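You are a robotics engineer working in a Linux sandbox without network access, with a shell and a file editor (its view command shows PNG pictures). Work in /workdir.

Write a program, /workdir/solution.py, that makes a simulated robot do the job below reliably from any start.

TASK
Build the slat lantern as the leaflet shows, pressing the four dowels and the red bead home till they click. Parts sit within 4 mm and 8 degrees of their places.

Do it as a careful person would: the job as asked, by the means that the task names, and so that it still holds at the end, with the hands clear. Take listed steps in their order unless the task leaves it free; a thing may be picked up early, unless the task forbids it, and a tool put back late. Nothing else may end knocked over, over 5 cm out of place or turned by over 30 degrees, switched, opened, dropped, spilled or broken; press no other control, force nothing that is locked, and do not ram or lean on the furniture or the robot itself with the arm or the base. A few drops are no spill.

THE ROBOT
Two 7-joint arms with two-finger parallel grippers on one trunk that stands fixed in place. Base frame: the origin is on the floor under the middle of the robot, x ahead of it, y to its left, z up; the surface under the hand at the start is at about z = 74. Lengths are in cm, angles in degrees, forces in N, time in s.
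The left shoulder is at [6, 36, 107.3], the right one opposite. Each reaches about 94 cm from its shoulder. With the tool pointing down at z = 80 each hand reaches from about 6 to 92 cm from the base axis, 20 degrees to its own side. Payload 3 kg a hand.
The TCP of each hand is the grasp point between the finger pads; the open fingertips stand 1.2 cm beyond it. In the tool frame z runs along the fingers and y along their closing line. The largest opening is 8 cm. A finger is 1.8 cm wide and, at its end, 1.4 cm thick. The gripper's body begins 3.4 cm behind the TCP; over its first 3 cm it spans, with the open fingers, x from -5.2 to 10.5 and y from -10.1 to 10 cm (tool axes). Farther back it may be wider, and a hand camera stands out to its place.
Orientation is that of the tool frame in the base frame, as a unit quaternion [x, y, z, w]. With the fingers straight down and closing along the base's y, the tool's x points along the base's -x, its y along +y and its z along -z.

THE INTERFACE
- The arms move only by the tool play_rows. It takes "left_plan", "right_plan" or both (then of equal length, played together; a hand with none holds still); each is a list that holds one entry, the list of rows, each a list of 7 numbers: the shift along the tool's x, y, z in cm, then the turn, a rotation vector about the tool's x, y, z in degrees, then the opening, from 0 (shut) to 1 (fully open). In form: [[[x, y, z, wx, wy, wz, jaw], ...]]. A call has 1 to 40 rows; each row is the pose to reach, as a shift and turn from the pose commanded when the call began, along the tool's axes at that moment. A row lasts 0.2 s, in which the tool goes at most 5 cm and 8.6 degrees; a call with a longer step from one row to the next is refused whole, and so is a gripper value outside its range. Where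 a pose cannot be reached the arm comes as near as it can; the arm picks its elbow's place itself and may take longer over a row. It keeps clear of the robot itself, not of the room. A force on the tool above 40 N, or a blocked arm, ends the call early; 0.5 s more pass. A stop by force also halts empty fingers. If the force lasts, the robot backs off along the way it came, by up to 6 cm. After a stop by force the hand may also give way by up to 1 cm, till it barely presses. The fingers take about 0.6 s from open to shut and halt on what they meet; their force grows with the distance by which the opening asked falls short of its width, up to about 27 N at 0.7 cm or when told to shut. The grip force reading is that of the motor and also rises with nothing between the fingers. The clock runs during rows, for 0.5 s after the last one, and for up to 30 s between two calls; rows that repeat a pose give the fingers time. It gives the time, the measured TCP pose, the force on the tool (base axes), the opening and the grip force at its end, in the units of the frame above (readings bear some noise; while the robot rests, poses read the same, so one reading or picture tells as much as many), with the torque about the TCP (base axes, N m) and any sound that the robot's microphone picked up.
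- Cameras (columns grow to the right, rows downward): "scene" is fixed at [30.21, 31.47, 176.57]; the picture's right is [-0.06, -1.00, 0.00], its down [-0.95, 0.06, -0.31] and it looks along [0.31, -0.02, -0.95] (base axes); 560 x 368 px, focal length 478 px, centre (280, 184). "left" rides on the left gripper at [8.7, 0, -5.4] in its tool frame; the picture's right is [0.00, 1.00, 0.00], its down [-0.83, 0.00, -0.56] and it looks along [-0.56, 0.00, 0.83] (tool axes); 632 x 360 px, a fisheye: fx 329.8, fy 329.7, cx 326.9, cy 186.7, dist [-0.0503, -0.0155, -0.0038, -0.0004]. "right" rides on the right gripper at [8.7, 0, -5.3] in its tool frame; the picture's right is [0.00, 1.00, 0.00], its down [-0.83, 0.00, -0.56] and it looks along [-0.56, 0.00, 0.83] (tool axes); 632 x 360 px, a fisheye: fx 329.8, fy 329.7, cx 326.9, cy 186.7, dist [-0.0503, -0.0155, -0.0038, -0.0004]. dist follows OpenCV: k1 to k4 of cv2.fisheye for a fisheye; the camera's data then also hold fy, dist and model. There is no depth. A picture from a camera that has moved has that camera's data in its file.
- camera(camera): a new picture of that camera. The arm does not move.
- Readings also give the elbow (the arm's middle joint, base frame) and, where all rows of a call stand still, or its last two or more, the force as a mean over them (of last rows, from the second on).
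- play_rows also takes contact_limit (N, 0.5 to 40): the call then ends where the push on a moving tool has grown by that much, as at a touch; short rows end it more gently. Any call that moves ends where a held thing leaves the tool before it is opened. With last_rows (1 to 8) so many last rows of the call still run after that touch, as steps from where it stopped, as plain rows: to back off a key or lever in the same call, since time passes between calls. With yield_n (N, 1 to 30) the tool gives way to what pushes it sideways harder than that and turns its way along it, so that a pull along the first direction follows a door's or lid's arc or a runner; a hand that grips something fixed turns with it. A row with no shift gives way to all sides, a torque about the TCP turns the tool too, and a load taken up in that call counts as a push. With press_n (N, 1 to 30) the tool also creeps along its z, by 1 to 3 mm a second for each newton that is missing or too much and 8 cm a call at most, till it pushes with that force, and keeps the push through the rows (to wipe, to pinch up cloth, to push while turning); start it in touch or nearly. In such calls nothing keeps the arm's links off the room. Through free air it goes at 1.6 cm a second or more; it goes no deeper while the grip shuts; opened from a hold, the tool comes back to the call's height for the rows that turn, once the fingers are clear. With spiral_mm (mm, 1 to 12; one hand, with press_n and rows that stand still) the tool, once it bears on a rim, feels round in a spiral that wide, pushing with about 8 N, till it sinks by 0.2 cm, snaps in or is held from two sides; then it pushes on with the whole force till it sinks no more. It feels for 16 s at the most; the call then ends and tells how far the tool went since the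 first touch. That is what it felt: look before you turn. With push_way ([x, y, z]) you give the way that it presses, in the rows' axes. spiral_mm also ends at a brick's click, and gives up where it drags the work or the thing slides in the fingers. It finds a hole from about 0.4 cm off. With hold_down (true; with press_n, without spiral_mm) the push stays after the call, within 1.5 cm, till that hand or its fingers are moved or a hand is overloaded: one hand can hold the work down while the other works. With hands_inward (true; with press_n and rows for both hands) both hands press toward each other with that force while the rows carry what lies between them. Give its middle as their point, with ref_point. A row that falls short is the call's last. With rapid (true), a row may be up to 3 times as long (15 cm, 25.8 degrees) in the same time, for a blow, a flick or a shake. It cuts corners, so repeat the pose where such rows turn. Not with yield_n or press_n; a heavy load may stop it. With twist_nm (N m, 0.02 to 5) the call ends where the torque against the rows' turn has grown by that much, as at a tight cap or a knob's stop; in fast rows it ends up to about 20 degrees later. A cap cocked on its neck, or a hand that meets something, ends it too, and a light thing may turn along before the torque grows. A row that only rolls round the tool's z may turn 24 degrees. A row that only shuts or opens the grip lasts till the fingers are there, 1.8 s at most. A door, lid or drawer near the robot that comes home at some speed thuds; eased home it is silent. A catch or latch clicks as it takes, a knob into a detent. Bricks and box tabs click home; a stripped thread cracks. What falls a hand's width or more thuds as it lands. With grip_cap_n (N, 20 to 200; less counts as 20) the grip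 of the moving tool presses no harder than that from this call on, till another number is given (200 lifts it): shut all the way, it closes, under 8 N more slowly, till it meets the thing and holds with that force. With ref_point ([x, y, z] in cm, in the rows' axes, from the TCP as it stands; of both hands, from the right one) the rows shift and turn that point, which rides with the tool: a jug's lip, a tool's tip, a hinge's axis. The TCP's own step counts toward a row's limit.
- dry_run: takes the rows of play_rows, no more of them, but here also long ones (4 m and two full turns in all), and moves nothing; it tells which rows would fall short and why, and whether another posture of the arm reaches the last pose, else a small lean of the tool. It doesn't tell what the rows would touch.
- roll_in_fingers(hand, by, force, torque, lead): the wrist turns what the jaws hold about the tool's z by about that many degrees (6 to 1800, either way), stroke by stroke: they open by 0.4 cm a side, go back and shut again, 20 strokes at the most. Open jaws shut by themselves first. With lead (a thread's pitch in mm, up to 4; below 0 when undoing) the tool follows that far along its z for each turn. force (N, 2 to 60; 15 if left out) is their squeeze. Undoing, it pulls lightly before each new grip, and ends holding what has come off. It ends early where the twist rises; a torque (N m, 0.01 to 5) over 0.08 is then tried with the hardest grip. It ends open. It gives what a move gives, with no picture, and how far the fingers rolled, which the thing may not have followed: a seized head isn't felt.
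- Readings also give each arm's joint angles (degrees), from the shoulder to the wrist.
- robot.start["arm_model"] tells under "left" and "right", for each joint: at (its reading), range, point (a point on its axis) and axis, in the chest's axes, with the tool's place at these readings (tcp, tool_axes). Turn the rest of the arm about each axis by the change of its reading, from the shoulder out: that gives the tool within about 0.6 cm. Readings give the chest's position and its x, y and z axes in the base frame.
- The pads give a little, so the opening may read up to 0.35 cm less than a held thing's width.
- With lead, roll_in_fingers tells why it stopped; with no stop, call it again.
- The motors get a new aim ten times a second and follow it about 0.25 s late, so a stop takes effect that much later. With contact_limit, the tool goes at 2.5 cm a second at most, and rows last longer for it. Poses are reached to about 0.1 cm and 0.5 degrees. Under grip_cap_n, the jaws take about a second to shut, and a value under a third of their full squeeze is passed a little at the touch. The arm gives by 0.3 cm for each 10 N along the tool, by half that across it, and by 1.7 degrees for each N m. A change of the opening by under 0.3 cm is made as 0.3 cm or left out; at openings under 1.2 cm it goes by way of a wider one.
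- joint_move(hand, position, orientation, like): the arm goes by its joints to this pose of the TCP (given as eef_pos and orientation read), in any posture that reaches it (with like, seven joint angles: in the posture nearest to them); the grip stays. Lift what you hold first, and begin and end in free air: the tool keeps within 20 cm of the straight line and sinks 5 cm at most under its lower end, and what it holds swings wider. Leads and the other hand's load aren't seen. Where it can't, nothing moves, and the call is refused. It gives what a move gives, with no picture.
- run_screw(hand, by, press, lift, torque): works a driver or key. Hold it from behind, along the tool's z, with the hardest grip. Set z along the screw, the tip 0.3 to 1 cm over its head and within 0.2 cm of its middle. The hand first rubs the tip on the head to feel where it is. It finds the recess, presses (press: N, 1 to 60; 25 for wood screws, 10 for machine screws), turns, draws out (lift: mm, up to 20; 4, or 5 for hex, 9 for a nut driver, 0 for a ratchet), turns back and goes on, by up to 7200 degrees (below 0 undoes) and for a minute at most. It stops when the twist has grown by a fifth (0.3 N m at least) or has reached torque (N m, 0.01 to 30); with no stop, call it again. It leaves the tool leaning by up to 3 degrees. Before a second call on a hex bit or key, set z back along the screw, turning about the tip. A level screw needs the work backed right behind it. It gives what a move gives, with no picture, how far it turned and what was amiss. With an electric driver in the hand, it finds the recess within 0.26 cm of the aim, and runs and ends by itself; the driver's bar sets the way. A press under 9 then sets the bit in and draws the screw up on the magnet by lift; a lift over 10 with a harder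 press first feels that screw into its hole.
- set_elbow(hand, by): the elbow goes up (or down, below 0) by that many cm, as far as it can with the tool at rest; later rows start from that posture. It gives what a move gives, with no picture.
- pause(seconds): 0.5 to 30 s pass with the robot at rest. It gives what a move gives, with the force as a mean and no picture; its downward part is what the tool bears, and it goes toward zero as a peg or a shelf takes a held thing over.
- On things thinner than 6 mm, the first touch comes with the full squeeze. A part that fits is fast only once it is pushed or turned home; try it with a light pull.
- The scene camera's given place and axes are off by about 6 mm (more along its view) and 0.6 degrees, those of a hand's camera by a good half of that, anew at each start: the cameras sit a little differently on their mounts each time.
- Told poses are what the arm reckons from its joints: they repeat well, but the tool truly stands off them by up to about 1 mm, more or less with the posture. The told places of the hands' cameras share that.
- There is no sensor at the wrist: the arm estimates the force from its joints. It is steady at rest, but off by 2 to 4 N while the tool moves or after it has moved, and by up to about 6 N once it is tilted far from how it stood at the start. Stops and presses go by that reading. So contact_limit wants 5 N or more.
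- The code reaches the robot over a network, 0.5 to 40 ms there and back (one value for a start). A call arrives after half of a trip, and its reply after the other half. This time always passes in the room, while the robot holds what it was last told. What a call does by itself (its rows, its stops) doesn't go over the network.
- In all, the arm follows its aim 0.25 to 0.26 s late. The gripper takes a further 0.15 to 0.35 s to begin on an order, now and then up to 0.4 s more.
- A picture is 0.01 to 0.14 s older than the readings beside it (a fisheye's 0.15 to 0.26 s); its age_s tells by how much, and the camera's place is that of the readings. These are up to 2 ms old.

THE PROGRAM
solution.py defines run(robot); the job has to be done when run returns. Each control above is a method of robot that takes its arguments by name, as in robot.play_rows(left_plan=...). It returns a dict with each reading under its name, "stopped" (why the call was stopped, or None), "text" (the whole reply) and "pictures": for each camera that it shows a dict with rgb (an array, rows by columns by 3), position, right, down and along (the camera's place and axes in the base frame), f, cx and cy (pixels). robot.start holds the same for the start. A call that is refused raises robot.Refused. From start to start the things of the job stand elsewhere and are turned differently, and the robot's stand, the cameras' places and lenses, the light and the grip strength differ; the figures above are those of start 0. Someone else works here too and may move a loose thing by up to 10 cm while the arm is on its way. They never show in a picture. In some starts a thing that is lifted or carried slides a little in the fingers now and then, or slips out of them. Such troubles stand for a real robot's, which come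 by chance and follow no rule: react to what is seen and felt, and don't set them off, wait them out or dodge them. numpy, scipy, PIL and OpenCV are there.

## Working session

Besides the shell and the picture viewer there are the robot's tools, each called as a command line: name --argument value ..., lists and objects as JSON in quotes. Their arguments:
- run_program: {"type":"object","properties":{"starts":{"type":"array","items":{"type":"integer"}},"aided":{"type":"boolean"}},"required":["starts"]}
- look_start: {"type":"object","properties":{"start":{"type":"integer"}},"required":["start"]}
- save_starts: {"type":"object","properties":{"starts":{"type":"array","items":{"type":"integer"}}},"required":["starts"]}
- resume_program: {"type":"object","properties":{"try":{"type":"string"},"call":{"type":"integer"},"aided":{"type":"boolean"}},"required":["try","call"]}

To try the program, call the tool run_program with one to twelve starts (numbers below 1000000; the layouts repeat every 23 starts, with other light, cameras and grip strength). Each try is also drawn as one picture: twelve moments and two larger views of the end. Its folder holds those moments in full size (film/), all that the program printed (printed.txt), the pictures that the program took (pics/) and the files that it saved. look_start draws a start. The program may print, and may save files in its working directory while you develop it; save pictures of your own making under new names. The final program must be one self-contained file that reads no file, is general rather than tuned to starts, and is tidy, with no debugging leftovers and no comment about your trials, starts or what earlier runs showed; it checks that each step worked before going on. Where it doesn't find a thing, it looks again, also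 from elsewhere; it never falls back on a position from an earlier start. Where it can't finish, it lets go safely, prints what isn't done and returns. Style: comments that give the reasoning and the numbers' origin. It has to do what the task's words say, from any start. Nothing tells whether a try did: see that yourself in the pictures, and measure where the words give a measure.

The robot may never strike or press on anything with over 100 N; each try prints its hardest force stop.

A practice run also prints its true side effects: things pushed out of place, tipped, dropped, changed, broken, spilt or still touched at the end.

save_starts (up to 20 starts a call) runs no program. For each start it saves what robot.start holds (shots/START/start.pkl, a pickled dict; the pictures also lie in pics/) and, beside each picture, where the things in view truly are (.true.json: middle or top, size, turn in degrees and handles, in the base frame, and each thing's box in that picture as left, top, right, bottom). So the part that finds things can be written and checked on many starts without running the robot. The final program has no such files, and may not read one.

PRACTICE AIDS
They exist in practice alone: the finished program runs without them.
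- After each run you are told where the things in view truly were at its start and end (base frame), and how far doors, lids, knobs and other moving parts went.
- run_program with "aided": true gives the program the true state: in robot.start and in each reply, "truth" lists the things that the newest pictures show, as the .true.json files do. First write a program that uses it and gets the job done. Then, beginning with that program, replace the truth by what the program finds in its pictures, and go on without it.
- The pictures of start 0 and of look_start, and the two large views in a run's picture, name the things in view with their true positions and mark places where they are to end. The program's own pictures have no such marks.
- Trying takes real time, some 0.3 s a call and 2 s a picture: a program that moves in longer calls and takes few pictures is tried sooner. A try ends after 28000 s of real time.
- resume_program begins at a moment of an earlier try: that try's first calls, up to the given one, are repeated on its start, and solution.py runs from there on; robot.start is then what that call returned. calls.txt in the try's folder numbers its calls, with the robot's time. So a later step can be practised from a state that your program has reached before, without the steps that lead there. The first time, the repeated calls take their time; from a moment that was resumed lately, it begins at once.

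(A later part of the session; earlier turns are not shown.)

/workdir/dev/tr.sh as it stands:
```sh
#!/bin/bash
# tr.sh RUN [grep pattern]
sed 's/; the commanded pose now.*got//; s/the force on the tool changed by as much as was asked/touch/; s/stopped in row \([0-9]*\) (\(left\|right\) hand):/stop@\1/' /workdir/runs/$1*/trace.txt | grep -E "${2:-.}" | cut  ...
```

run_program --starts '[70,71,72,73,74,75,76,77,78,79]'

```text
start 70: the program ran to its end; ended at 1275 s after 538 calls; force stops 0; side effects: none; picture: runs/024_start70/film.png
truly, at the start (base frame, cm): lantern base middle [74.5, 15.6, 75.5], turned -86.0 degrees; battery tea light middle [60.1, 4.6, 75.7], turned 14.0 degrees; cut bottle shade middle [68.5, 2.6, 77.3], turned -168.0 degrees; red slat middle [59.2, 12.4, 74.7], turned 7.0 degrees; red slat middle [79.1, 49.0, 74.7], turned 0.0 degrees; orange slat middle [61.5, 28.1, 74.7], turned 1.0 degrees; orange slat middle [74.5, 31.3, 74.7], turned 2.0 degrees; yellow slat middle [64.4, 47.0, 74.7], turned 8.0 degrees; yellow slat middle [74.8, 38.9, 74.7], turned 0.0 degrees; green slat middle [61.8, 37.5, 74.7], turned 5.0 degrees; green slat middle [78.7, 44.9, 74.7], turned -2.0 degrees; blue slat middle [61.1, 33.0, 74.7], turned 2.0 degrees; blue slat middle [75.1, 26.3, 74.7], turned -4.0 degrees; lantern roof middle [62.5, -12.8, 75.8], turned -60.0 degrees; dowel middle [79.5, -0.5, 79.5], turned -180.0 degrees; dowel middle [79.5, -4.5, 79.5], turned -180.0 degrees
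truly, at the end (base frame, cm): lantern base middle [74.5, 15.7, 75.5], turned -86.0 degrees; cut bottle shade middle [74.6, 15.6, 79.7], turned -151.0 degrees; red slat middle [59.2, 12.4, 74.7], turned 7.0 degrees; red slat middle [79.1, 49.0, 74.7], turned 0.0 degrees; orange slat middle [61.5, 28.1, 74.7], turned 1.0 degrees; orange slat middle [59.4, 17.3, 74.7], turned 0.0 degrees; yellow slat middle [64.4, 47.0, 74.7], turned 8.0 degrees; yellow slat middle [74.8, 38.9, 74.7], turned 0.0 degrees; green slat middle [61.8, 37.5, 74.7], turned 5.0 degrees; green slat middle [78.7, 44.9, 74.7], turned -2.0 degrees; blue slat middle [61.1, 33.0, 74.7], turned 2.0 degrees; blue slat middle [75.9, 32.3, 74.7], turned 1.0 degrees; lantern roof middle [62.5, -12.8, 75.8], turned -60.0 degrees; dowel middle [78.5, 20.2, 80.2], turned -166.0 degrees; dowel middle [82.8, -4.5, 75.8], turned -133.0 degrees; dowel middle [70.5, 11.1, 80.1], turned 19.0 degrees
the tea light isn't where it was
the left hand was stopped on its way (injected)
the left hand was stopped on its way (injected)
the left hand was stopped on its way (injected)
something is in the way of the dowel
the dowel isn't seen as it should sit in the fingers
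the dowel isn't where it was
there is no free way for the left hand
there is no free way for the left hand
there is no free way for the left hand
there is no free way for the left hand
there is no free way for the left hand
there is no free way for the left hand
the fingers missed the dowel
the fingers missed the dowel
the fingers missed the dowel
the fingers missed the dowel
Not done: dowel, red slat, orange slat, yellow slat, green slat, blue slat, roof, bead

start 71: the program ran to its end; ended at 2033 s after 893 calls; force stops 1, the hardest at 48 N; side effects: none; picture: runs/024_start71/film.png
truly, at the start (base frame, cm): lantern base middle [74.4, 17.9, 75.5], turned -87.0 degrees; battery tea light middle [78.3, 6.5, 75.7], turned 106.0 degrees; cut bottle shade middle [65.7, 1.9, 77.3], turned -141.0 degrees; red slat middle [53.6, 44.1, 74.7], turned -88.0 degrees; red slat middle [69.6, 43.0, 74.7], turned -9.0 degrees; orange slat middle [62.1, 28.8, 74.7], turned 3.0 degrees; orange slat middle [76.0, 32.5, 74.7], turned 0.0 degrees; yellow slat middle [63.8, 48.1, 74.7], turned -5.0 degrees; yellow slat middle [71.8, 36.8, 74.7], turned 9.0 degrees; green slat middle [60.7, 13.9, 74.7], turned 77.0 degrees; green slat middle [83.9, 42.7, 74.7], turned 173.0 degrees; blue slat middle [61.5, 32.5, 74.7], turned 0.0 degrees; blue slat middle [75.9, 28.9, 74.7], turned -3.0 degrees; lantern roof middle [63.6, -12.9, 75.8], turned 4.0 degrees; dowel middle [79.5, -0.5, 79.5], turned 180.0 degrees; dowel middle [79.5, -4.5, 79.5], turned 180.0 degrees
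truly, at the end (base frame, cm): lantern base middle [74.4, 18.0, 75.5], turned -87.0 degrees; cut bottle shade middle [74.5, 18.0, 79.7], turned -124.0 degrees; red slat middle [70.1, 17.8, 77.1], turned 93.0 degrees; red slat middle [78.7, 18.1, 77.1], turned -87.0 degrees; orange slat middle [74.1, 22.2, 78.6], turned 3.0 degrees; orange slat middle [74.5, 13.6, 78.6], turned 3.0 degrees; yellow slat middle [70.0, 17.7, 80.1], turned -87.0 degrees; yellow slat middle [78.7, 18.1, 80.1], turned -88.0 degrees; green slat middle [74.1, 22.2, 81.6], turned -178.0 degrees; green slat middle [74.5, 13.6, 81.6], turned -178.0 degrees; blue slat middle [78.6, 18.0, 83.1], turned -88.0 degrees; blue slat middle [70.0, 17.7, 83.1], turned -88.0 degrees; lantern roof middle [74.4, 17.7, 85.7], turned 2.0 degrees; dowel middle [69.9, 22.0, 80.1], turned -167.0 degrees; dowel middle [70.2, 13.4, 80.1], turned -147.0 degrees; dowel middle [78.5, 22.4, 80.2], turned -145.0 degrees
the left hand was stopped on its way (injected)
the left hand was stopped on its way (injected)
the left hand was stopped on its way (injected)
the fingers missed the red slat
the fingers missed the red slat
the left hand was stopped on its way (injected)
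the left hand was stopped on its way (injected)
the left hand was stopped on its way (injected)
the left hand was stopped on its way (injected)
the left hand was stopped on its way (injected)
there is no free way for the right hand
the left hand was stopped on its way (injected)
the left hand was stopped on its way (injected)
The lantern is built.

start 72: the program ran to its end; ended at 2191 s after 835 calls; force stops 0; side effects: none; picture: runs/024_start72/film.png
truly, at the start (base frame, cm): lantern base middle [74.1, 16.6, 75.5], turned -95.0 degrees; battery tea light middle [59.4, 0.9, 75.7], turned 90.0 degrees; cut bottle shade middle [58.6, 9.8, 77.3], turned -83.0 degrees; red slat middle [59.5, 41.9, 74.7], turned 9.0 degrees; red slat middle [59.9, 18.7, 74.7], turned 179.0 degrees; orange slat middle [59.5, 28.9, 74.7], turned 0.0 degrees; orange slat middle [74.7, 32.6, 74.7], turned 16.0 degrees; yellow slat middle [59.9, 47.8, 74.7], turned -6.0 degrees; yellow slat middle [77.8, 48.3, 74.7], turned 25.0 degrees; green slat middle [59.4, 37.4, 74.7], turned -4.0 degrees; green slat middle [75.6, 39.9, 74.7], turned 20.0 degrees; blue slat middle [60.9, 33.0, 74.7], turned 0.0 degrees; blue slat middle [75.6, 27.0, 74.7], turned -8.0 degrees; lantern roof middle [66.8, -9.7, 75.8], turned -13.0 degrees; dowel middle [79.5, -0.5, 79.5], turned -180.0 degrees; dowel middle [79.5, -4.5, 79.5], turned -180.0 degrees
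truly, at the end (base frame, cm): lantern base middle [74.1, 16.5, 75.5], turned -96.0 degrees; battery tea light middle [74.1, 16.5, 78.1], turned 102.0 degrees; cut bottle shade middle [74.2, 16.6, 79.7], turned -77.0 degrees; red slat middle [78.3, 16.1, 77.1], turned -95.0 degrees; red slat middle [69.8, 16.9, 77.2], turned -96.0 degrees; orange slat middle [73.6, 12.2, 78.7], turned -5.0 degrees; orange slat middle [74.5, 20.7, 78.7], turned -6.0 degrees; yellow slat middle [78.3, 16.1, 80.1], turned 84.0 degrees; yellow slat middle [78.8, 52.1, 74.7], turned -22.0 degrees; green slat middle [59.4, 37.4, 74.7], turned -4.0 degrees; green slat middle [74.5, 49.2, 74.7], turned -17.0 degrees; blue slat middle [60.9, 33.0, 74.7], turned 0.0 degrees; blue slat middle [59.6, 8.4, 74.7], turned 0.0 degrees; lantern roof middle [66.8, -9.7, 75.8], turned -13.0 degrees; dowel middle [70.2, 21.2, 80.1], turned -176.0 degrees; dowel middle [69.4, 12.7, 80.1], turned -156.0 degrees
the left hand was stopped on its way (injected)
the left hand was stopped on its way (injected)
the left hand was stopped on its way (injected)
the left hand was stopped on its way (injected)
the left hand was stopped on its way (injected)
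the left hand was stopped on its way (injected)
there is no free way for the left hand
there is no free way for the left hand
the orange slat can't be put in as it is held
the left hand was stopped on its way (injected)
the left hand was stopped on its way (injected)
there is no way to get at the yellow slat
there is no way to get at the yellow slat
there is no way to get at the yellow slat
there is no way to get at the yellow slat
there is no way to get at the yellow slat
there is no way to get at the yellow slat
there is no way to get at the yellow slat
there is no way to get at the yellow slat
there is no way to get at the yellow slat
Not done: yellow slat, green slat, blue slat, roof, bead

start 73: the program ran to its end; ended at 958 s after 427 calls; force stops 0; side effects: none; picture: runs/024_start73/film.png
truly, at the start (base frame, cm): lantern base middle [74.0, 16.9, 75.5], turned 175.0 degrees; battery tea light middle [73.1, 3.7, 75.7], turned -118.0 degrees; cut bottle shade middle [60.5, 9.9, 77.3], turned -110.0 degrees; red slat middle [61.2, 43.0, 74.7], turned -3.0 degrees; red slat middle [82.1, 47.8, 74.7], turned 3.0 degrees; orange slat middle [58.3, 19.0, 74.7], turned -19.0 degrees; orange slat middle [75.8, 31.4, 74.7], turned -3.0 degrees; yellow slat middle [60.7, 48.1, 74.7], turned 0.0 degrees; yellow slat middle [75.7, 36.2, 74.7], turned 6.0 degrees; green slat middle [67.2, 34.2, 74.7], turned 88.0 degrees; green slat middle [84.8, 43.0, 74.7], turned 7.0 degrees; blue slat middle [58.9, 29.2, 74.7], turned 13.0 degrees; blue slat middle [76.0, 27.5, 74.7], turned 0.0 degrees; lantern roof middle [91.9, -18.0, 75.8], turned 74.0 degrees; dowel middle [79.5, -0.5, 79.5], turned -180.0 degrees; dowel middle [79.5, -4.5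, 79.5], turned -180.0 degrees
truly, at the end (base frame, cm): lantern base middle [73.9, 16.9, 75.5], turned 175.0 degrees; cut bottle shade middle [73.8, 17.0, 79.7], turned -105.0 degrees; red slat middle [61.2, 43.0, 74.7], turned -3.0 degrees; red slat middle [82.1, 47.8, 74.7], turned 3.0 degrees; orange slat middle [58.3, 19.0, 74.7], turned -19.0 degrees; orange slat middle [62.5, -3.7, 74.7], turned 3.0 degrees; yellow slat middle [60.7, 48.1, 74.7], turned 0.0 degrees; yellow slat middle [75.7, 36.2, 74.7], turned 6.0 degrees; green slat middle [67.2, 34.2, 74.7], turned 88.0 degrees; green slat middle [84.8, 43.0, 74.7], turned 7.0 degrees; blue slat middle [58.9, 29.2, 74.7], turned 13.0 degrees; blue slat middle [65.4, 0.9, 74.7], turned 0.0 degrees; lantern roof middle [91.9, -18.0, 75.8], turned 74.0 degrees; dowel middle [69.2, 13.0, 80.1], turned -176.0 degrees; dowel middle [78.5, 20.8, 80.1], turned -141.0 degrees; dowel middle [77.8, 12.3, 80.1], turned -177.0 degrees
the left hand was stopped on its way (injected)
the left hand was stopped on its way (injected)
the left hand was stopped on its way (injected)
no dowel is to be found
there is no way to get at the dowel
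there is no way to get at the dowel
there is no way to get at the dowel
there is no way to get at the dowel
there is no way to get at the dowel
there is no way to get at the dowel
there is no way to get at the dowel
there is no way to get at the dowel
Not done: dowel, red slat, orange slat, yellow slat, green slat, blue slat, roof, bead

start 74: the program ran to its end; ended at 1784 s after 686 calls; force stops 0; side effects: none; picture: runs/024_start74/film.png
truly, at the start (base frame, cm): lantern base middle [71.9, 15.3, 75.5], turned -93.0 degrees; battery tea light middle [72.5, -8.5, 75.7], turned 139.0 degrees; cut bottle shade middle [70.9, 0.8, 77.3], turned -78.0 degrees; red slat middle [61.5, 42.5, 74.7], turned 0.0 degrees; red slat middle [78.9, 48.3, 74.7], turned 0.0 degrees; orange slat middle [60.2, 5.1, 74.7], turned 84.0 degrees; orange slat middle [75.4, 34.0, 74.7], turned 1.0 degrees; yellow slat middle [61.7, 46.4, 74.7], turned 178.0 degrees; yellow slat middle [76.0, 37.5, 74.7], turned 0.0 degrees; green slat middle [61.2, 36.8, 74.7], turned 0.0 degrees; green slat middle [74.8, 42.7, 74.7], turned -1.0 degrees; blue slat middle [60.9, 32.6, 74.7], turned 1.0 degrees; blue slat middle [66.7, 27.3, 74.7], turned 9.0 degrees; lantern roof middle [60.8, -14.2, 75.8], turned -163.0 degrees; dowel middle [79.5, -0.5, 79.5], turned -180.0 degrees; dowel middle [79.5, -4.5, 79.5], turned -180.0 degrees
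truly, at the end (base frame, cm): lantern base middle [71.8, 15.3, 75.5], turned -93.0 degrees; battery tea light middle [71.8, 15.4, 78.1], turned 98.0 degrees; cut bottle shade middle [71.8, 15.3, 79.7], turned -67.0 degrees; red slat middle [76.0, 15.1, 77.1], turned -93.0 degrees; red slat middle [67.5, 15.7, 77.1], turned -94.0 degrees; orange slat middle [71.5, 11.1, 78.6], turned 176.0 degrees; orange slat middle [72.0, 19.6, 78.6], turned -3.0 degrees; yellow slat middle [67.5, 15.7, 80.1], turned 86.0 degrees; yellow slat middle [76.0, 15.1, 80.1], turned -93.0 degrees; green slat middle [71.4, 11.1, 81.6], turned -4.0 degrees; green slat middle [72.0, 19.6, 81.6], turned 176.0 degrees; blue slat middle [76.1, 15.1, 83.1], turned -94.0 degrees; blue slat middle [67.5, 15.7, 83.1], turned 86.0 degrees; lantern roof middle [66.8, 4.2, 77.1], turned -95.0 degrees; dowel middle [67.7, 19.9, 80.1], turned -173.0 degrees; dowel middle [67.2, 11.3, 80.1], turned -153.0 degrees
the left hand was stopped on its way (injected)
the left hand was stopped on its way (injected)
the left hand was stopped on its way (injected)
something is in the way of the dowel
the left hand was stopped on its way (injected)
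the left hand was stopped on its way (injected)
the left hand was stopped on its way (injected)
the left hand was stopped on its way (injected)
the left hand was stopped on its way (injected)
there is no free way for the left hand
there is no free way for the left hand
there is no free way for the left hand
there is no free way for the left hand
there is no free way for the left hand
there is no free way for the left hand
there is no free way for the left hand
there is no free way for the left hand
there is no free way for the left hand
there is no free way for the left hand
there is no free way for the left hand
there is no free way for the left hand
there is no free way for the left hand
there is no free way for the left hand
there is no free way for the left hand
there is no free way for the left hand
Not done: roof, bead

start 75: the program ran to its end; ended at 1110 s after 500 calls; force stops 0; side effects: none; picture: runs/024_start75/film.png
truly, at the start (base frame, cm): lantern base middle [73.5, 16.0, 75.5], turned -90.0 degrees; battery tea light middle [77.3, -18.3, 75.7], turned 108.0 degrees; cut bottle shade middle [90.4, -14.3, 77.3], turned -7.0 degrees; red slat middle [60.2, 43.4, 74.7], turned -2.0 degrees; red slat middle [80.3, 46.4, 74.7], turned 4.0 degrees; orange slat middle [59.5, 18.2, 74.7], turned 175.0 degrees; orange slat middle [75.8, 31.0, 74.7], turned 11.0 degrees; yellow slat middle [61.0, 48.2, 74.7], turned -1.0 degrees; yellow slat middle [75.1, 38.6, 74.7], turned -4.0 degrees; green slat middle [60.6, 38.7, 74.7], turned -5.0 degrees; green slat middle [75.6, 42.4, 74.7], turned 1.0 degrees; blue slat middle [61.1, 33.1, 74.7], turned -6.0 degrees; blue slat middle [74.7, 2.3, 74.7], turned 88.0 degrees; lantern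 roof middle [64.3, -11.1, 75.8], turned 82.0 degrees; dowel middle [79.5, -0.5, 79.5], turned 180.0 degrees; dowel middle [79.5, -4.5, 79.5], turned 180.0 degrees
truly, at the end (base frame, cm): lantern base middle [73.4, 16.0, 75.5], turned -90.0 degrees; battery tea light middle [73.5, 16.0, 78.1], turned -22.0 degrees; cut bottle shade middle [73.5, 16.0, 79.7], turned 14.0 degrees; red slat middle [60.2, 43.4, 74.7], turned -2.0 degrees; red slat middle [80.3, 46.4, 74.7], turned 4.0 degrees; orange slat middle [59.5, 18.2, 74.7], turned 175.0 degrees; orange slat middle [75.8, 31.0, 74.7], turned 11.0 degrees; yellow slat middle [61.0, 48.2, 74.7], turned -1.0 degrees; yellow slat middle [75.1, 38.6, 74.7], turned -4.0 degrees; green slat middle [60.6, 38.7, 74.7], turned -5.0 degrees; green slat middle [75.6, 42.4, 74.7], turned 1.0 degrees; blue slat middle [61.1, 33.1, 74.7], turned -6.0 degrees; blue slat middle [64.0, 5.8, 74.7], turned -172.0 degrees; lantern roof middle [64.3, -11.1, 75.8], turned 82.0 degrees; dowel middle [78.4, 11.3, 81.5], turned -171.0 degrees; dowel middle [69.2, 11.6, 80.1], turned -167.0 degrees
the tea light isn't where it was
the left hand was stopped on its way (injected)
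the left hand was stopped on its way (injected)
the fingers met something on their way to the dowel
the left hand was stopped on its way (injected)
there is no way to get at the dowel
there is no way to get at the dowel
there is no way to get at the dowel
there is no way to get at the dowel
there is no way to get at the dowel
there is no way to get at the dowel
there is no way to get at the dowel
there is no way to get at the dowel
there is no way to get at the dowel
Not done: dowel, red slat, orange slat, yellow slat, green slat, blue slat, roof, bead

start 76: the program ran to its end; ended at 1889 s after 774 calls; force stops 0; side effects: none; picture: runs/024_start76/film.png
truly, at the start (base frame, cm): lantern base middle [73.6, 15.9, 75.5], turned -85.0 degrees; battery tea light middle [68.7, -2.3, 75.7], turned -152.0 degrees; cut bottle shade middle [61.5, 5.4, 77.3], turned -85.0 degrees; red slat middle [62.2, 19.4, 74.7], turned 91.0 degrees; red slat middle [82.8, 47.2, 74.7], turned -3.0 degrees; orange slat middle [57.2, 20.5, 74.7], turned 105.0 degrees; orange slat middle [75.3, 30.0, 74.7], turned 31.0 degrees; yellow slat middle [62.4, 42.2, 74.7], turned 13.0 degrees; yellow slat middle [76.0, 37.5, 74.7], turned 0.0 degrees; green slat middle [62.6, 37.1, 74.7], turned 2.0 degrees; green slat middle [76.0, 41.6, 74.7], turned -5.0 degrees; blue slat middle [62.7, 30.5, 74.7], turned 8.0 degrees; blue slat middle [74.3, 5.2, 74.7], turned 7.0 degrees; lantern roof middle [64.6, -12.5, 75.8], turned -92.0 degrees; dowel middle [79.5, -0.5, 79.5], turned 180.0 degrees; dowel middle [79.5, -4.5, 79.5], turned 180.0 degrees
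truly, at the end (base frame, cm): lantern base middle [75.8, 17.4, 75.5], turned -75.0 degrees; battery tea light middle [75.9, 17.5, 78.1], turned -49.0 degrees; cut bottle shade middle [76.0, 17.5, 79.7], turned -55.0 degrees; red slat middle [80.0, 18.6, 77.1], turned 104.0 degrees; red slat middle [71.8, 16.3, 77.1], turned -75.0 degrees; orange slat middle [74.8, 21.6, 78.6], turned -165.0 degrees; orange slat middle [77.0, 13.3, 78.6], turned 15.0 degrees; yellow slat middle [71.8, 16.3, 80.1], turned -76.0 degrees; yellow slat middle [80.1, 18.6, 80.1], turned -75.0 degrees; green slat middle [77.0, 13.3, 81.6], turned -165.0 degrees; green slat middle [74.9, 21.6, 81.6], turned 15.0 degrees; blue slat middle [80.1, 18.6, 83.1], turned -75.0 degrees; blue slat middle [59.5, 2.2, 74.9], turned -180.0 degrees; lantern roof middle [64.6, -12.5, 75.8], turned -92.0 degrees; dowel middle [70.6, 20.5, 80.1], turned -155.0 degrees; dowel middle [72.8, 12.2, 80.1], turned 177.0 degrees
the left hand was stopped on its way (injected)
the left hand was stopped on its way (injected)
the left hand was stopped on its way (injected)
the left hand was stopped on its way (injected)
there is no free way for the left hand
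there is no free way for the left hand
the orange slat can't be put in as it is held
the left hand was stopped on its way (injected)
the left hand was stopped on its way (injected)
the left hand was stopped on its way (injected)
the left hand was stopped on its way (injected)
the left hand was stopped on its way (injected)
there is no free way for the left hand
there is no free way for the left hand
the blue slat can't be put in as it is held
no blue slat is to be found
no blue slat is to be found
no blue slat is to be found
no blue slat is to be found
no blue slat is to be found
Not done: blue slat, roof, bead

start 77: the program ran to its end; ended at 647 s after 280 calls; force stops 0; side effects: none; picture: runs/024_start77/film.png
truly, at the start (base frame, cm): lantern base middle [73.2, 14.2, 75.5], turned -95.0 degrees; battery tea light middle [69.7, -5.2, 75.7], turned -117.0 degrees; cut bottle shade middle [60.0, 13.3, 77.3], turned 110.0 degrees; red slat middle [61.9, 43.0, 74.7], turned -7.0 degrees; red slat middle [81.3, 47.0, 74.7], turned 2.0 degrees; orange slat middle [63.1, 25.4, 74.7], turned 18.0 degrees; orange slat middle [75.0, 31.5, 74.7], turned -6.0 degrees; yellow slat middle [65.7, 48.5, 74.7], turned 5.0 degrees; yellow slat middle [74.9, 37.0, 74.7], turned 3.0 degrees; green slat middle [60.6, 38.1, 74.7], turned -2.0 degrees; green slat middle [75.2, 41.9, 74.7], turned -3.0 degrees; blue slat middle [60.7, 31.0, 74.7], turned 4.0 degrees; blue slat middle [75.9, 27.0, 74.7], turned 4.0 degrees; lantern roof middle [59.5, -11.6, 75.8], turned -93.0 degrees; dowel middle [79.5, -0.5, 79.5], turned -180.0 degrees; dowel middle [79.5, -4.5, 79.5], turned -180.0 degrees
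truly, at the end (base frame, cm): lantern base middle [73.2, 14.2, 75.5], turned -95.0 degrees; battery tea light middle [73.3, 14.2, 78.1], turned -107.0 degrees; cut bottle shade middle [60.5, 17.7, 77.0], turned 84.0 degrees; red slat middle [61.9, 43.0, 74.7], turned -7.0 degrees; red slat middle [81.3, 47.0, 74.7], turned 2.0 degrees; orange slat middle [63.1, 25.4, 74.7], turned 18.0 degrees; orange slat middle [75.0, 31.5, 74.7], turned -6.0 degrees; yellow slat middle [65.7, 48.5, 74.7], turned 5.0 degrees; yellow slat middle [74.9, 37.0, 74.7], turned 3.0 degrees; green slat middle [60.6, 38.1, 74.7], turned -2.0 degrees; green slat middle [75.2, 41.9, 74.7], turned -3.0 degrees; blue slat middle [60.7, 31.0, 74.7], turned 4.0 degrees; blue slat middle [65.5, 4.1, 74.7], turned 1.0 degrees; lantern roof middle [59.5, -11.6, 75.8], turned -93.0 degrees; dowel middle [79.5, -0.5, 79.5], turned -180.0 degrees; dowel middle [79.5, -4.5, 79.5], turned -180.0 degrees
the left hand was stopped on its way (injected)
the left hand was stopped on its way (injected)
the shade isn't where it was
the left hand was stopped on its way (stopped in row 15 (left hand): the held thing left the tool; the commanded pose is now the measured one)
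no shade is to be found
no shade is to be found
no shade is to be found
no shade is to be found
no shade is to be found
no shade is to be found
Not done: shade, dowel, red slat, orange slat, yellow slat, green slat, blue slat, roof, bead

start 78: the program ran to its end; ended at 1607 s after 716 calls; force stops 0; side effects: none; picture: runs/024_start78/film.png
truly, at the start (base frame, cm): lantern base middle [74.8, 14.6, 75.5], turned -89.0 degrees; battery tea light middle [73.4, -2.5, 75.7], turned 155.0 degrees; cut bottle shade middle [55.1, 21.6, 77.3], turned -91.0 degrees; red slat middle [60.4, 38.3, 74.7], turned 155.0 degrees; red slat middle [74.6, 47.9, 74.7], turned 1.0 degrees; orange slat middle [62.7, 28.3, 74.7], turned -5.0 degrees; orange slat middle [74.8, 32.7, 74.7], turned 3.0 degrees; yellow slat middle [60.0, 44.2, 74.7], turned 0.0 degrees; yellow slat middle [76.0, 37.5, 74.7], turned 0.0 degrees; green slat middle [60.7, 5.5, 74.7], turned 8.0 degrees; green slat middle [89.3, 42.8, 74.7], turned 168.0 degrees; blue slat middle [61.7, 32.6, 74.7], turned 2.0 degrees; blue slat middle [72.5, 24.0, 74.7], turned -3.0 degrees; lantern roof middle [63.9, -14.9, 75.8], turned -93.0 degrees; dowel middle [79.5, -0.5, 79.5], turned -180.0 degrees; dowel middle [79.5, -4.5, 79.5], turned -180.0 degrees
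truly, at the end (base frame, cm): lantern base middle [74.8, 14.6, 75.5], turned -89.0 degrees; cut bottle shade middle [75.0, 14.6, 79.7], turned -89.0 degrees; red slat middle [79.2, 14.6, 77.1], turned 91.0 degrees; red slat middle [70.6, 14.5, 77.1], turned 91.0 degrees; orange slat middle [75.1, 10.3, 78.6], turned 1.0 degrees; orange slat middle [74.9, 18.9, 78.6], turned 1.0 degrees; yellow slat middle [79.3, 14.7, 80.1], turned -89.0 degrees; yellow slat middle [70.8, 14.5, 80.1], turned -89.0 degrees; green slat middle [75.2, 10.3, 81.6], turned 1.0 degrees; green slat middle [75.0, 18.9, 81.6], turned -179.0 degrees; blue slat middle [79.6, 14.7, 83.1], turned -89.0 degrees; blue slat middle [70.9, 14.6, 83.1], turned 91.0 degrees; lantern roof middle [75.4, 14.8, 85.7], turned -89.0 degrees; dowel middle [70.7, 18.9, 80.1], turned -168.0 degrees; dowel middle [70.8, 10.3, 80.1], turned -164.0 degrees; dowel middle [79.3, 19.1, 80.2], turned -148.0 degrees
the left hand was stopped on its way (injected)
the left hand was stopped on its way (injected)
the left hand was stopped on its way (injected)
the left hand was stopped on its way (injected)
the left hand was stopped on its way (injected)
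the left hand was stopped on its way (injected)
the left hand was stopped on its way (injected)
the left hand was stopped on its way (stopped in row 11 (left hand): the held thing left the tool; the commanded pose is now the measured one)
The lantern is built.

start 79: the program ran to its end; ended at 503 s after 218 calls; force stops 0; side effects: none; picture: runs/024_start79/film.png
truly, at the start (base frame, cm): lantern base middle [73.6, 13.9, 75.5], turned -82.0 degrees; battery tea light middle [72.6, -9.3, 75.7], turned -150.0 degrees; cut bottle shade middle [66.7, 0.8, 77.3], turned 167.0 degrees; red slat middle [61.4, 43.5, 74.7], turned 3.0 degrees; red slat middle [76.5, 45.5, 74.7], turned 93.0 degrees; orange slat middle [58.9, 16.8, 74.7], turned 101.0 degrees; orange slat middle [75.6, 32.1, 74.7], turned -11.0 degrees; yellow slat middle [63.6, 49.1, 74.7], turned 3.0 degrees; yellow slat middle [76.0, 37.5, 74.7], turned 0.0 degrees; green slat middle [59.8, 37.0, 74.7], turned -8.0 degrees; green slat middle [84.9, 44.6, 74.7], turned -86.0 degrees; blue slat middle [62.1, 31.8, 74.7], turned -5.0 degrees; blue slat middle [70.2, 25.1, 74.7], turned -16.0 degrees; lantern roof middle [60.3, -11.1, 75.8], turned -168.0 degrees; dowel middle [79.5, -0.5, 79.5], turned -180.0 degrees; dowel middle [79.5, -4.5, 79.5], turned -180.0 degrees
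truly, at the end (base frame, cm): lantern base middle [73.6, 13.9, 75.5], turned -82.0 degrees; battery tea light middle [74.5, 3.2, 75.3], turned -164.0 degrees; cut bottle shade middle [66.7, 0.8, 77.3], turned 167.0 degrees; red slat middle [61.4, 43.5, 74.7], turned 3.0 degrees; red slat middle [76.5, 45.5, 74.7], turned 93.0 degrees; orange slat middle [58.9, 16.8, 74.7], turned 101.0 degrees; orange slat middle [75.6, 32.1, 74.7], turned -11.0 degrees; yellow slat middle [63.6, 49.1, 74.7], turned 3.0 degrees; yellow slat middle [76.0, 37.5, 74.7], turned 0.0 degrees; green slat middle [59.8, 37.0, 74.7], turned -8.0 degrees; green slat middle [84.9, 44.6, 74.7], turned -86.0 degrees; blue slat middle [62.1, 31.8, 74.7], turned -5.0 degrees; blue slat middle [70.2, 25.1, 74.7], turned -16.0 degrees; lantern roof middle [60.3, -11.1, 75.8], turned -168.0 degrees; dowel middle [79.5, -0.5, 79.5], turned -180.0 degrees; dowel middle [79.5, -4.5, 79.5], turned -180.0 degrees
the left hand was stopped on its way (injected)
no tea light is to be found
no tea light is to be found
no tea light is to be found
no tea light is to be found
no tea light is to be found
no tea light is to be found
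no tea light is to be found
no tea light is to be found
Not done: tea light, shade, dowel, red slat, orange slat, yellow slat, green slat, blue slat, roof, bead
```

```bash
cd /workdir && for r in 70 72; do echo "=== $r"; dev/tr.sh 024_start$r "=====|TROUBLE|INJECT|missing|gone" 190 | awk '!/TROUBLE the left hand was stopped on its way \(inj/' | tail -32; done
```

```text
=== 70
[423] TROUBLE there is no free way for the left hand
[430] missing red slat None None
[430] missing orange slat None None
[430] missing yellow slat None None
[430] missing yellow slat None None
[430] missing green slat None None
[430] missing green slat None None
[430] missing blue slat None None
[430] ===== dowel : build dowel left [79.5  -4.41 74.4 ] 20 0 2.30 (4.30,4.30,0.95 r[  -0.   -0. -105.])
[431] TROUBLE there is no free way for the left hand
[438] missing red slat None None
[438] missing orange slat None None
[438] missing yellow slat None None
[438] missing yellow slat None None
[438] missing green slat None None
[438] missing green slat None None
[438] missing blue slat None None
[438] ===== dowel : build dowel left [79.5  -4.41 74.4 ] 36 0 2.30 (4.30,4.30,0.95 r[  -0.   -0. -105.])
[447] TROUBLE the fingers missed the dowel
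[470] missing red slat (79.05,49.13,74.00 r[ 0.   0.  -0.1]) 0.00
[470] missing orange slat (61.43,28.15,74.00 r[-0.   0.   0.8]) 0.00
[470] missing yellow slat (74.80,39.03,74.00 r[-0.  -0.   0.5]) 0.00
[470] missing yellow slat (64.40,47.06,74.00 r[0. 0. 8.]) 0.00
[470] missing green slat (61.77,37.62,74.00 r[0.  0.  4.7]) 0.00
[470] missing green slat (78.69,45.00,74.00 r[ 0.   0.  -1.9]) 0.00
[470] missing blue slat (61.00,33.03,74.00 r[0.  0.  1.7]) 0.00
[470] ===== dowel : build dowel left [79.45 -4.4  74.4 ] 28 0 2.30 (4.30,4.30,0.95 r[  -0.   -0. -105.])
[477] TROUBLE the fingers missed the dowel
[499] ===== dowel : build dowel left [79.45 -4.4  74.4 ] 28 0 2.30 (4.30,4.30,0.95 r[  -0.   -0. -105.])
[506] TROUBLE the fingers missed the dowel
[529] ===== dowel : build dowel left [79.48 -4.52 74.4 ] 36 0 2.30 (4.30,4.30,0.95 r[  -0.   -0. -105.])
[537] TROUBLE the fingers missed the dowel
=== 72
[399] missing orange slat (59.54,27.09,74.00 r[-0.   0.   0.2]) 0.00
[399] ===== orange slat : shift blue slat left [60.49 23.68 74.  ] 0 -4 2.30 (59.60,8.30,74.00 r[0. 0. 0.])
[414] ===== orange slat : build orange slat left [59.54 27.09 74.  ] 0 0 3.30 (-4.30,0.00,3.90 r[ -0.  -0. -90.])
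[428] ===== orange slat : shift orange slat left [77.6  39.84 74.9 ] 12 4.70 2.84 (59.60,1.55,74.90 r[90.  0.  0.])
[442] ===== orange slat : shift orange slat left [59.62  1.5  74.9 ] -44 0 3.00 (55.85,3.80,79.60 r[ 0. 90. -0.])
[451] TROUBLE there is no free way for the left hand
[451] TROUBLE too there is no free way for the left hand
[478] gone yellow slat [77.95 48.24 74.  ]
[478] gone green slat [75.51 40.51 74.  ]
[478] missing yellow slat (78.90,52.06,74.00 r[  0.    0.  -20.6]) 0.00
[478] missing green slat (74.55,49.17,74.00 r[  0.    0.  163.5]) 0.00
[478] TROUBLE the orange slat can't be put in as it is held
[511] ===== orange slat : shift orange slat right [58.78 -0.67 79.6 ] -44 -2 3.30 (59.60,18.80,74.00 r[0. 0. 0.])
[528] ===== orange slat : build orange slat left [59.56 18.97 74.  ] 0 0 3.30 (4.30,0.00,3.90 r[ -0.  -0. -90.])
[545] ===== yellow slat : push yellow slat left [59.99 47.77 74.  ] 16 180 0.00 (Push(spot=array([ 0. , -0.9,  1.5]), way=array([-0.,  1.,  0.]), longest=12), np.float64(4.5))
[555] ===== yellow slat : build yellow slat left [59.46 42.95 74.  ] 0 0 3.30 (0.00,-4.30,5.40 r[ 0.  0. -0.])
[564] INJECT drop yellow slat [75.52 35.05 76.68]
[590] missing yellow slat (75.65,34.96,74.00 r[ 0.   0.  96.9]) 0.00
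[590] ===== yellow slat : build yellow slat left [75.65 34.96 74.  ] 0 0 3.30 (0.00,-4.30,5.40 r[ 0.  0. -0.])
[599] INJECT drop yellow slat [77.57 21.41 87.75]
[626] missing yellow slat (75.15,33.18,74.90 r[-56.4 -86.3  86.3]) 90.00
[626] ===== yellow slat : shift yellow slat left [75.15 33.18 74.9 ] 0 0 3.00 (59.60,1.55,74.90 r[   0.  -127.3  127.3])
[641] ===== yellow slat : build yellow slat left [59.71 17.36 74.  ] 0 0 3.30 (-0.00,-4.30,5.40 r[ 0.  0. -0.])
[655] TROUBLE there is no way to get at the yellow slat
[678] TROUBLE there is no way to get at the yellow slat
[700] TROUBLE there is no way to get at the yellow slat
[723] TROUBLE there is no way to get at the yellow slat
[746] TROUBLE there is no way to get at the yellow slat
[768] TROUBLE there is no way to get at the yellow slat
[790] TROUBLE there is no way to get at the yellow slat
[813] TROUBLE there is no way to get at the yellow slat
[835] TROUBLE there is no way to get at the yellow slat
```

```bash
cd /workdir && dev/tr.sh 024_start70 "." 170 | grep -v "refit\|anyhow\|wood\|missing .* slat\|travel\|gone .* slat\|press " | awk -F'[][]' '$2>=190 && $2<=432' | head -90
```

```text
[201] sits dowel 0.00 [0. 0. 0.] (-4.30,4.30,0.95 r[0. 0. 0.]) top [-4.3   4.3  11.15]
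[201] sits dowel 0.00 [0. 0. 0.] (4.30,-4.30,0.95 r[0. 0. 0.]) top [ 4.3  -4.3  11.15]
[201] sits dowel 0.00 [0. 0. 0.] (4.30,4.30,0.95 r[0. 0. 0.]) top [ 4.3   4.3  11.15]
[201] missing dowel (80.51,-14.06,76.27 r[ -1.4 126.6 127.4]) 89.64
[201] ===== dowel : build dowel left [79.4  -0.35 74.4 ] 12 0 2.30 (4.30,-4.30,0.95 r[  -0.   -0. -105.])
[205] down None [-0.08 -0.    0.02] [ 0.3 -0.5 -0.8] [ 19.5  63.   11.7  58.7 -13.   47.4   4.9]
[206] gripped dowel 0.78 [ 0.4 -0.5 -0.8] (1.71,-0.00,8.82 r[  -0. -168.   -0.])
[207] lifted None 0.78 [-0.6  0.4 -0.7]
[210] posture [  3.8 -11.8 -10.9 138.   -2.9  53.9  -5.1] [-0.31  0.08  0.33 -0.01  0.14  0.01 -0.06] [  7.61 -37.51 139.9 ]
[213] lantern 0.83 [-0.05 -0.03  0.  ] -0.05 [ 0.19 -0.16 -0.06 -0.17 -0.19  0.3 ]
[213] load dowel 0.68 (0.01,0.13,-0.03 r[ 0.   0.4 -0. ])
[213] aim [-0.11 -0.16  0.08] [-0.03 -0.41  0.17] [  4.2  42.3   9.4  90.7 -10.4  35.8   6.9]
[215] lower stop@10 touch [0.04 0.   0.9 ] [0.8 0.7 0.2] 0.78
[222] eased [0.05 0.04 0.13] [1.6 0.5 0. ]
[226] lantern 0.82 [-0.01 -0.01  0.  ] 0.15 [ 0.11 -0.14 -0.06 -0.13 -0.07  0.19]
[226] sits dowel 0.69 [-0.    0.01  0.  ] (4.32,-4.24,0.95 r[   0.5    0.5 -105. ]) top [ 4.3  -4.35 11.15]
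[226] ===== dowel : build dowel left [79.47 -4.43 74.4 ] 20 0 2.30 (-4.30,4.30,0.95 r[  -0.   -0. -120.])
[231] down None [0.05 0.08 0.03] [ 0.2  1.1 -0.7] [ 22.   63.6  11.   60.5 -15.1  37.2   6.9]
[232] gripped dowel 0.80 [-0.3 -0.3  0. ] (2.95,0.00,8.58 r[   0.  -160.1    0. ])
[233] lifted None 0.80 [ 0.5  0.  -1. ]
[234] INJECT drop dowel [70.46 11.14 83.13]
[236] TROUBLE the left hand was stopped on its way (injected)
[238] load dowel 0.80 (-1.03,0.12,0.07 r[-0.1  6.9  0. ])
[240] lower stop@5 touch [ 0.14 -0.1   3.96] [ 2.1  0.6 -0.6] 0.65
[241] TROUBLE too something is in the way of the dowel
[268] lantern 0.89 [-0.03 -0.01  0.  ] -0.35 [ 0.1  -0.12 -0.14 -0.02  0.01  0.01]
[268] load dowel 0.11 (1.20,-0.02,0.29 r[ -2.4 -35.3  -0. ])
[268] TROUBLE the dowel isn't seen as it should sit in the fingers
[271] load dowel 0.60 (4.28,-0.04,0.46 r[ 0.3 -9.6  0. ])
[273] lower None [0.02 0.02 0.  ] [ 1.7  0.5 -0.4] 0.65
[298] ===== dowel : shift dowel right [ 80.47 -14.05  76.29] -20 2 2.30 (57.90,-4.20,74.40 r[-75.7  58.1  58.1])
[303] TROUBLE the dowel isn't where it was
[314] posture [20.3 31.7  2.3 91.7 -1.7 56.8 78.2] [ 0.44  0.06 -0.59  0.01  0.35 -0.07 -0.09] [ 28.    27.5  129.81]
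[324] sits dowel 0.00 [0. 0. 0.] (-4.30,4.30,0.95 r[ 0.  0. -0.]) top [-4.3   4.3  11.15]
[324] sits dowel 0.00 [0. 0. 0.] (4.30,4.30,0.95 r[ 0.  0. -0.]) top [ 4.3   4.3  11.15]
[324] missing dowel (66.86,-6.59,74.40 r[68.6 70.3 70.3]) 90.00
[324] ===== dowel : build dowel left [66.86 -6.59 74.4 ] -44 -1 2.30 (-4.30,4.30,0.95 r[ -0.  -0. -90.])
[328] posture [  60.8   26.   -27.   103.3  -41.7   23.9 -104.6] [-2.24 -0.45  2.56 -0.3  -1.64  0.56  0.87] [ 19.29  19.99 132.51]
[332] down None [0.03 0.01 0.  ] [ 1.1  1.8 -1.6] [ 56.6  64.  -31.   84.3 -46.7   7.3 -83.5]
[333] gripped dowel 0.63 [ 1.1  1.9 -1.6] (3.71,-0.00,5.35 r[  -0. -134.   -0.])
[334] lifted None 0.63 [ 2.4  1.2 -1.5]
[334] TROUBLE there is no free way for the left hand
[336] load dowel 0.93 (0.22,-0.05,-0.23 r[-0.7 -2.3 -0. ])
[338] lower stop@14 touch [ 0.07 -0.02  0.7 ] [0.1 1.5 0.2] 0.61
[342] posture [ 48.8  57.9   2.   71.8 -39.4  85.8 -18. ] [ 0.11  0.16 -0.04 -0.13 -0.05  0.14 -0.15] [ 26.28  12.4  117.11]
[355] posture [ 31.2  21.7   3.  101.3  -1.6  56.9  20.2] [ 1.61 -0.05 -1.83  0.1   0.72  0.01 -0.5 ] [ 22.3   25.62 133.62]
[365] ===== dowel : build dowel left [57.83  5.95 74.48] -44 1 2.30 (-4.30,4.30,0.95 r[ -0.  -0. -90.])
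[370] posture [ 57.3  65.2 -18.3  59.2 -12.7  90.2 -41.2] [ 0.18  0.46 -0.55 -0.72  0.71  0.63 -0.41] [ 25.39  10.51 113.4 ]
[372] down None [ 0.06 -0.2   0.18] [-1.9 -1.   4.6] [ 56.8  65.  -18.6  68.6 -14.9  82.3 -39.6]
[373] gripped dowel 0.68 [-2.4 -0.2  4.9] (3.78,0.00,5.59 r[   0.  -133.4    0. ])
[374] lifted None 0.66 [-0.5  0.6  0. ]
[380] lantern 0.68 [-0.01  0.06  0.  ] 0.45 [-0.07 -0.41 -0.03 -0.55  0.15 -0.25]
[380] load dowel 0.93 (-0.01,0.12,0.02 r[-0.4 -3.3 -0. ])
[380] aim [ 0.39 -0.14  0.01] [0.4  2.98 0.67] [ 65.7  49.9 -44.  120.4   0.4 -16.   47.4]
[383] lantern 0.74 [-0.04 -0.02  0.  ] -0.42 [ 0.12 -0.39  0.01 -0.55  0.01  0.01]
[383] load dowel 0.96 (-0.14,0.00,0.06 r[0.  0.5 0. ])
[383] aim [ 0.04 -0.   -0.02] [ 0.27 -0.1  -0.71] [ 63.9  48.2 -42.4 119.1  -0.6 -11.9  46.9]
[385] lower stop@10 touch [ 0.07 -0.05  0.87] [ 1.7 -0.4 -1.1] 0.66
[392] eased [-0.04  0.01 -0.02] [ 0.3 -1.6 -0.4]
[396] lantern 0.83 [0.16 0.05 0.  ] -0.08 [ 0.09 -0.43  0.1  -0.59 -0.2  -0.08]
[396] sits dowel 0.80 [-0.01 -0.    0.  ] (-4.33,4.38,0.95 r[  0.4   0.9 -90. ]) top [-4.27  4.24 11.15]
[396] ===== dowel : build dowel left [79.5  -4.41 74.4 ] 20 0 2.30 (4.30,4.30,0.95 r[  -0.   -0. -105.])
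[398] TROUBLE there is no free way for the left hand
[405] ===== dowel : build dowel left [79.5  -4.41 74.4 ] 20 0 2.30 (4.30,4.30,0.95 r[  -0.   -0. -105.])
[406] TROUBLE there is no free way for the left hand
[413] ===== dowel : build dowel left [79.5  -4.41 74.4 ] 20 0 2.30 (4.30,4.30,0.95 r[  -0.   -0. -105.])
[414] TROUBLE there is no free way for the left hand
[421] posture [20.1 27.   7.6 96.3 -4.3 57.2 59.4] [ 0.48 -0.03 -0.58  0.14  0.17 -0.16 -0.17] [ 25.88 -27.58 131.71]
[422] ===== dowel : build dowel left [79.5  -4.41 74.4 ] 20 0 2.30 (4.30,4.30,0.95 r[  -0.   -0. -105.])
[423] TROUBLE there is no free way for the left hand
[430] ===== dowel : build dowel left [79.5  -4.41 74.4 ] 20 0 2.30 (4.30,4.30,0.95 r[  -0.   -0. -105.])
[431] TROUBLE there is no free way for the left hand
```

```bash
cd /workdir && for r in 73 75; do echo "=== $r"; dev/tr.sh 024_start$r "=====|TROUBLE|INJECT|missing|gone|anyhow|sits dowel 0.[1-9]" 200 | awk '!/TROUBLE the left hand was stopped on its way \(inj/' | grep -v "no way to get" | tail -16; done; for r in 74 76 77 79; do echo "=== $r"; dev/tr.sh 024_start$r "=====|TROUBLE|INJECT|missing|gone|anyhow" 200 | tac | sed '/INJECT\|left the tool/q' | tac | head -12; done
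```

```text
=== 73
[109] INJECT drop dowel [75.9  -8.25 83.02]
[136] anyhow dowel [(0.5, array([75.81, -8.26, 79.1 ]), 0, True), (0.5, array([75.8 , -8.27, 79.1 ]), 0, True)]
[136] missing dowel (75.81,-8.26,74.00 r[ 0.  -0.  33.2]) 0.00
[136] ===== dowel : build dowel left [75.81 -8.26 74.  ] 12 0 2.30 (-4.30,4.30,0.95 r[  0.   0. 165.])
[162] sits dowel 0.84 [ 0.01 -0.    0.  ] (-4.32,4.29,0.95 r[  0.2   0.2 165. ]) top [-4.3   4.31 11.15]
[162] ===== dowel : build dowel left [79.41 -8.54 74.4 ] 28 0 2.30 (-4.30,-4.30,0.95 r[  0.   0. 180.])
[170] INJECT drop dowel [76.69 17.8  89.86]
[197] anyhow dowel []
[197] missing dowel None None
[197] ===== dowel : build dowel left [79.45 -4.46 74.4 ] 20 0 2.30 (-4.30,-4.30,0.95 r[  0.   0. 180.])
[222] sits dowel 0.64 [-0.03 -0.    0.  ] (-4.34,-4.31,0.95 r[  1.3   0.3 180. ]) top [-4.19 -4.28 11.15]
[222] ===== dowel : build dowel left [79.5  -0.52 74.4 ] 12 0 2.30 (4.30,4.30,0.95 r[  0.   0. 165.])
[248] sits dowel 0.67 [-0.02 -0.01  0.  ] (4.27,4.34,0.95 r[  1.   -0.4 165. ]) top [ 4.38  4.28 11.15]
[248] TROUBLE no dowel is to be found
[269] anyhow dowel [(0.59, array([82.58, 21.08, 74.4 ]), 90, True)]
[269] missing dowel (82.51,15.98,74.40 r[  0.8 126.9 126.9]) 90.00
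=== 75
[149] ===== dowel : build dowel left [ 79.44 -12.64  74.4 ] 36 0 2.30 (-4.30,-4.30,0.95 r[  -0.   -0. -105.])
[156] INJECT drop dowel [77.1  -9.83 83.34]
[183] anyhow dowel [(0.5, array([77.19, -9.98, 79.1 ]), 0, True), (0.51, array([77.19, -9.98, 79.1 ]), 0, True), (0.51, array([77.18, -9.98, 79.1 ]), 0, True), (0.77, array([80.53, -9.11, 76.09]), 90,
[183] missing dowel (80.57,-4.01,76.07 r[89.7 -0.4 -0.4]) 89.69
[183] ===== dowel : build dowel left [79.41 -8.54 74.4 ] 28 0 2.30 (-4.30,-4.30,0.95 r[  -0.   -0. -105.])
[188] TROUBLE the fingers met something on their way to the dowel
[210] ===== dowel : build dowel left [79.47 -8.43 74.4 ] 28 0 2.30 (-4.30,-4.30,0.95 r[  -0.   -0. -105.])
[235] sits dowel 0.89 [ 0.01 -0.01  0.  ] (-4.34,-4.34,0.95 r[  -0.5   -0.1 -105. ]) top [-4.28 -4.28 11.15]
[235] ===== dowel : build dowel left [79.42 -0.53 74.4 ] 12 0 2.30 (4.30,-4.30,0.95 r[  -0.   -0. -105.])
[243] INJECT drop dowel [78.32 11.37 92.33]
[269] anyhow dowel [(0.49, array([ 77.16, -10.01,  79.1 ]), 0, True), (0.49, array([ 77.15, -10.01,  79.1 ]), 0, True), (0.51, array([ 77.16, -10.01,  79.1 ]), 0, True)]
[269] missing dowel (77.16,-10.01,74.00 r[-0.  -0.  16.8]) 0.00
[269] ===== dowel : build dowel left [ 77.16 -10.01  74.  ] 20 0 2.30 (4.30,-4.30,0.95 r[  -0.   -0. -105.])
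[295] sits dowel 0.79 [ 0.05 -0.02  0.  ] (4.24,-4.41,0.95 r[  -0.9   -0.3 -105. ]) top [ 4.32 -4.3  11.15]
[295] ===== dowel : build dowel left [79.45 -4.51 74.4 ] 20 0 2.30 (-4.30,4.30,0.95 r[  -0.   -0. -105.])
[321] sits dowel 0.76 [-0.01  0.    0.  ] (-4.31,4.37,0.95 r[   0.4    0.8 -105. ]) top [-4.29  4.25 11.15]
=== 74
[627] INJECT drop roof [67.61  4.24 88.68]
[629] TROUBLE the left hand was stopped on its way (injected)
[653] anyhow roof [(0.53, array([66.96,  4.68, 75.8 ]), 0, True), (0.87, array([66.8 ,  4.2 , 77.13]), 14, False)]
[653] missing roof (66.82,4.62,75.38 r[13.6 -0.1 -4.3]) 13.65
[653] ===== roof : build roof left [66.82  4.62 75.38] -28 0 3.90 (0.00,0.00,9.90 r[0. 0. 0.])
[661] TROUBLE there is no free way for the left hand
[661] TROUBLE too there is no free way for the left hand
[664] gone base [71.64 15.43 74.  ]
[664] gone bead [61.02 18.   74.  ]
[664] anyhow bead []
[664] missing bead None None
[664] TROUBLE there is no free way for the left hand
=== 76
[710] INJECT drop blue slat [65.35 12.31 83.23]
[712] TROUBLE the left hand was stopped on its way (injected)
[736] anyhow blue slat [(0.75, array([63.74, 13.51, 74.75]), 0, True), (0.75, array([63.74, 13.51, 74.75]), 0, True), (0.68, array([63.7 , 13.5 , 74.75]), 0, True), (1.02, array([63.66, 13.47, 74.9 ])
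[736] missing blue slat (62.94,13.27,74.90 r[61.1 80.8 80.8]) 90.00
[736] ===== blue slat : shift blue slat left [62.94 13.27 74.9 ] 28 2 4.27 (62.40,35.95,74.90 r[   0.  -127.3  127.3])
[745] TROUBLE there is no free way for the left hand
[745] TROUBLE too there is no free way for the left hand
[752] gone base [73.48 16.01 74.  ]
[752] TROUBLE the blue slat can't be put in as it is held
[762] gone roof [ 64.47 -12.52  74.  ]
[762] gone bead [62.01 -2.87 74.  ]
[762] gone blue slat [59.36  2.95 74.9 ]
=== 77
[143] TROUBLE the left hand was stopped on its way (stop@15 the held thing left the tool; the commanded pose is now the measured one)
[167] anyhow shade []
[167] missing shade None None
[167] TROUBLE no shade is to be found
[189] anyhow shade []
[189] missing shade None None
[189] TROUBLE no shade is to be found
[213] anyhow shade []
[213] missing shade None None
[213] TROUBLE no shade is to be found
[235] anyhow shade []
[235] missing shade None None
=== 79
[34] INJECT drop tea light [73.4   9.8  79.88]
[36] TROUBLE the left hand was stopped on its way (injected)
[60] anyhow tea light []
[60] missing tea light None None
[60] TROUBLE no tea light is to be found
[82] anyhow tea light []
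[82] missing tea light None None
[82] TROUBLE no tea light is to be found
[104] anyhow tea light []
[104] missing tea light None None
[104] TROUBLE no tea light is to be found
[127] anyhow tea light []
```

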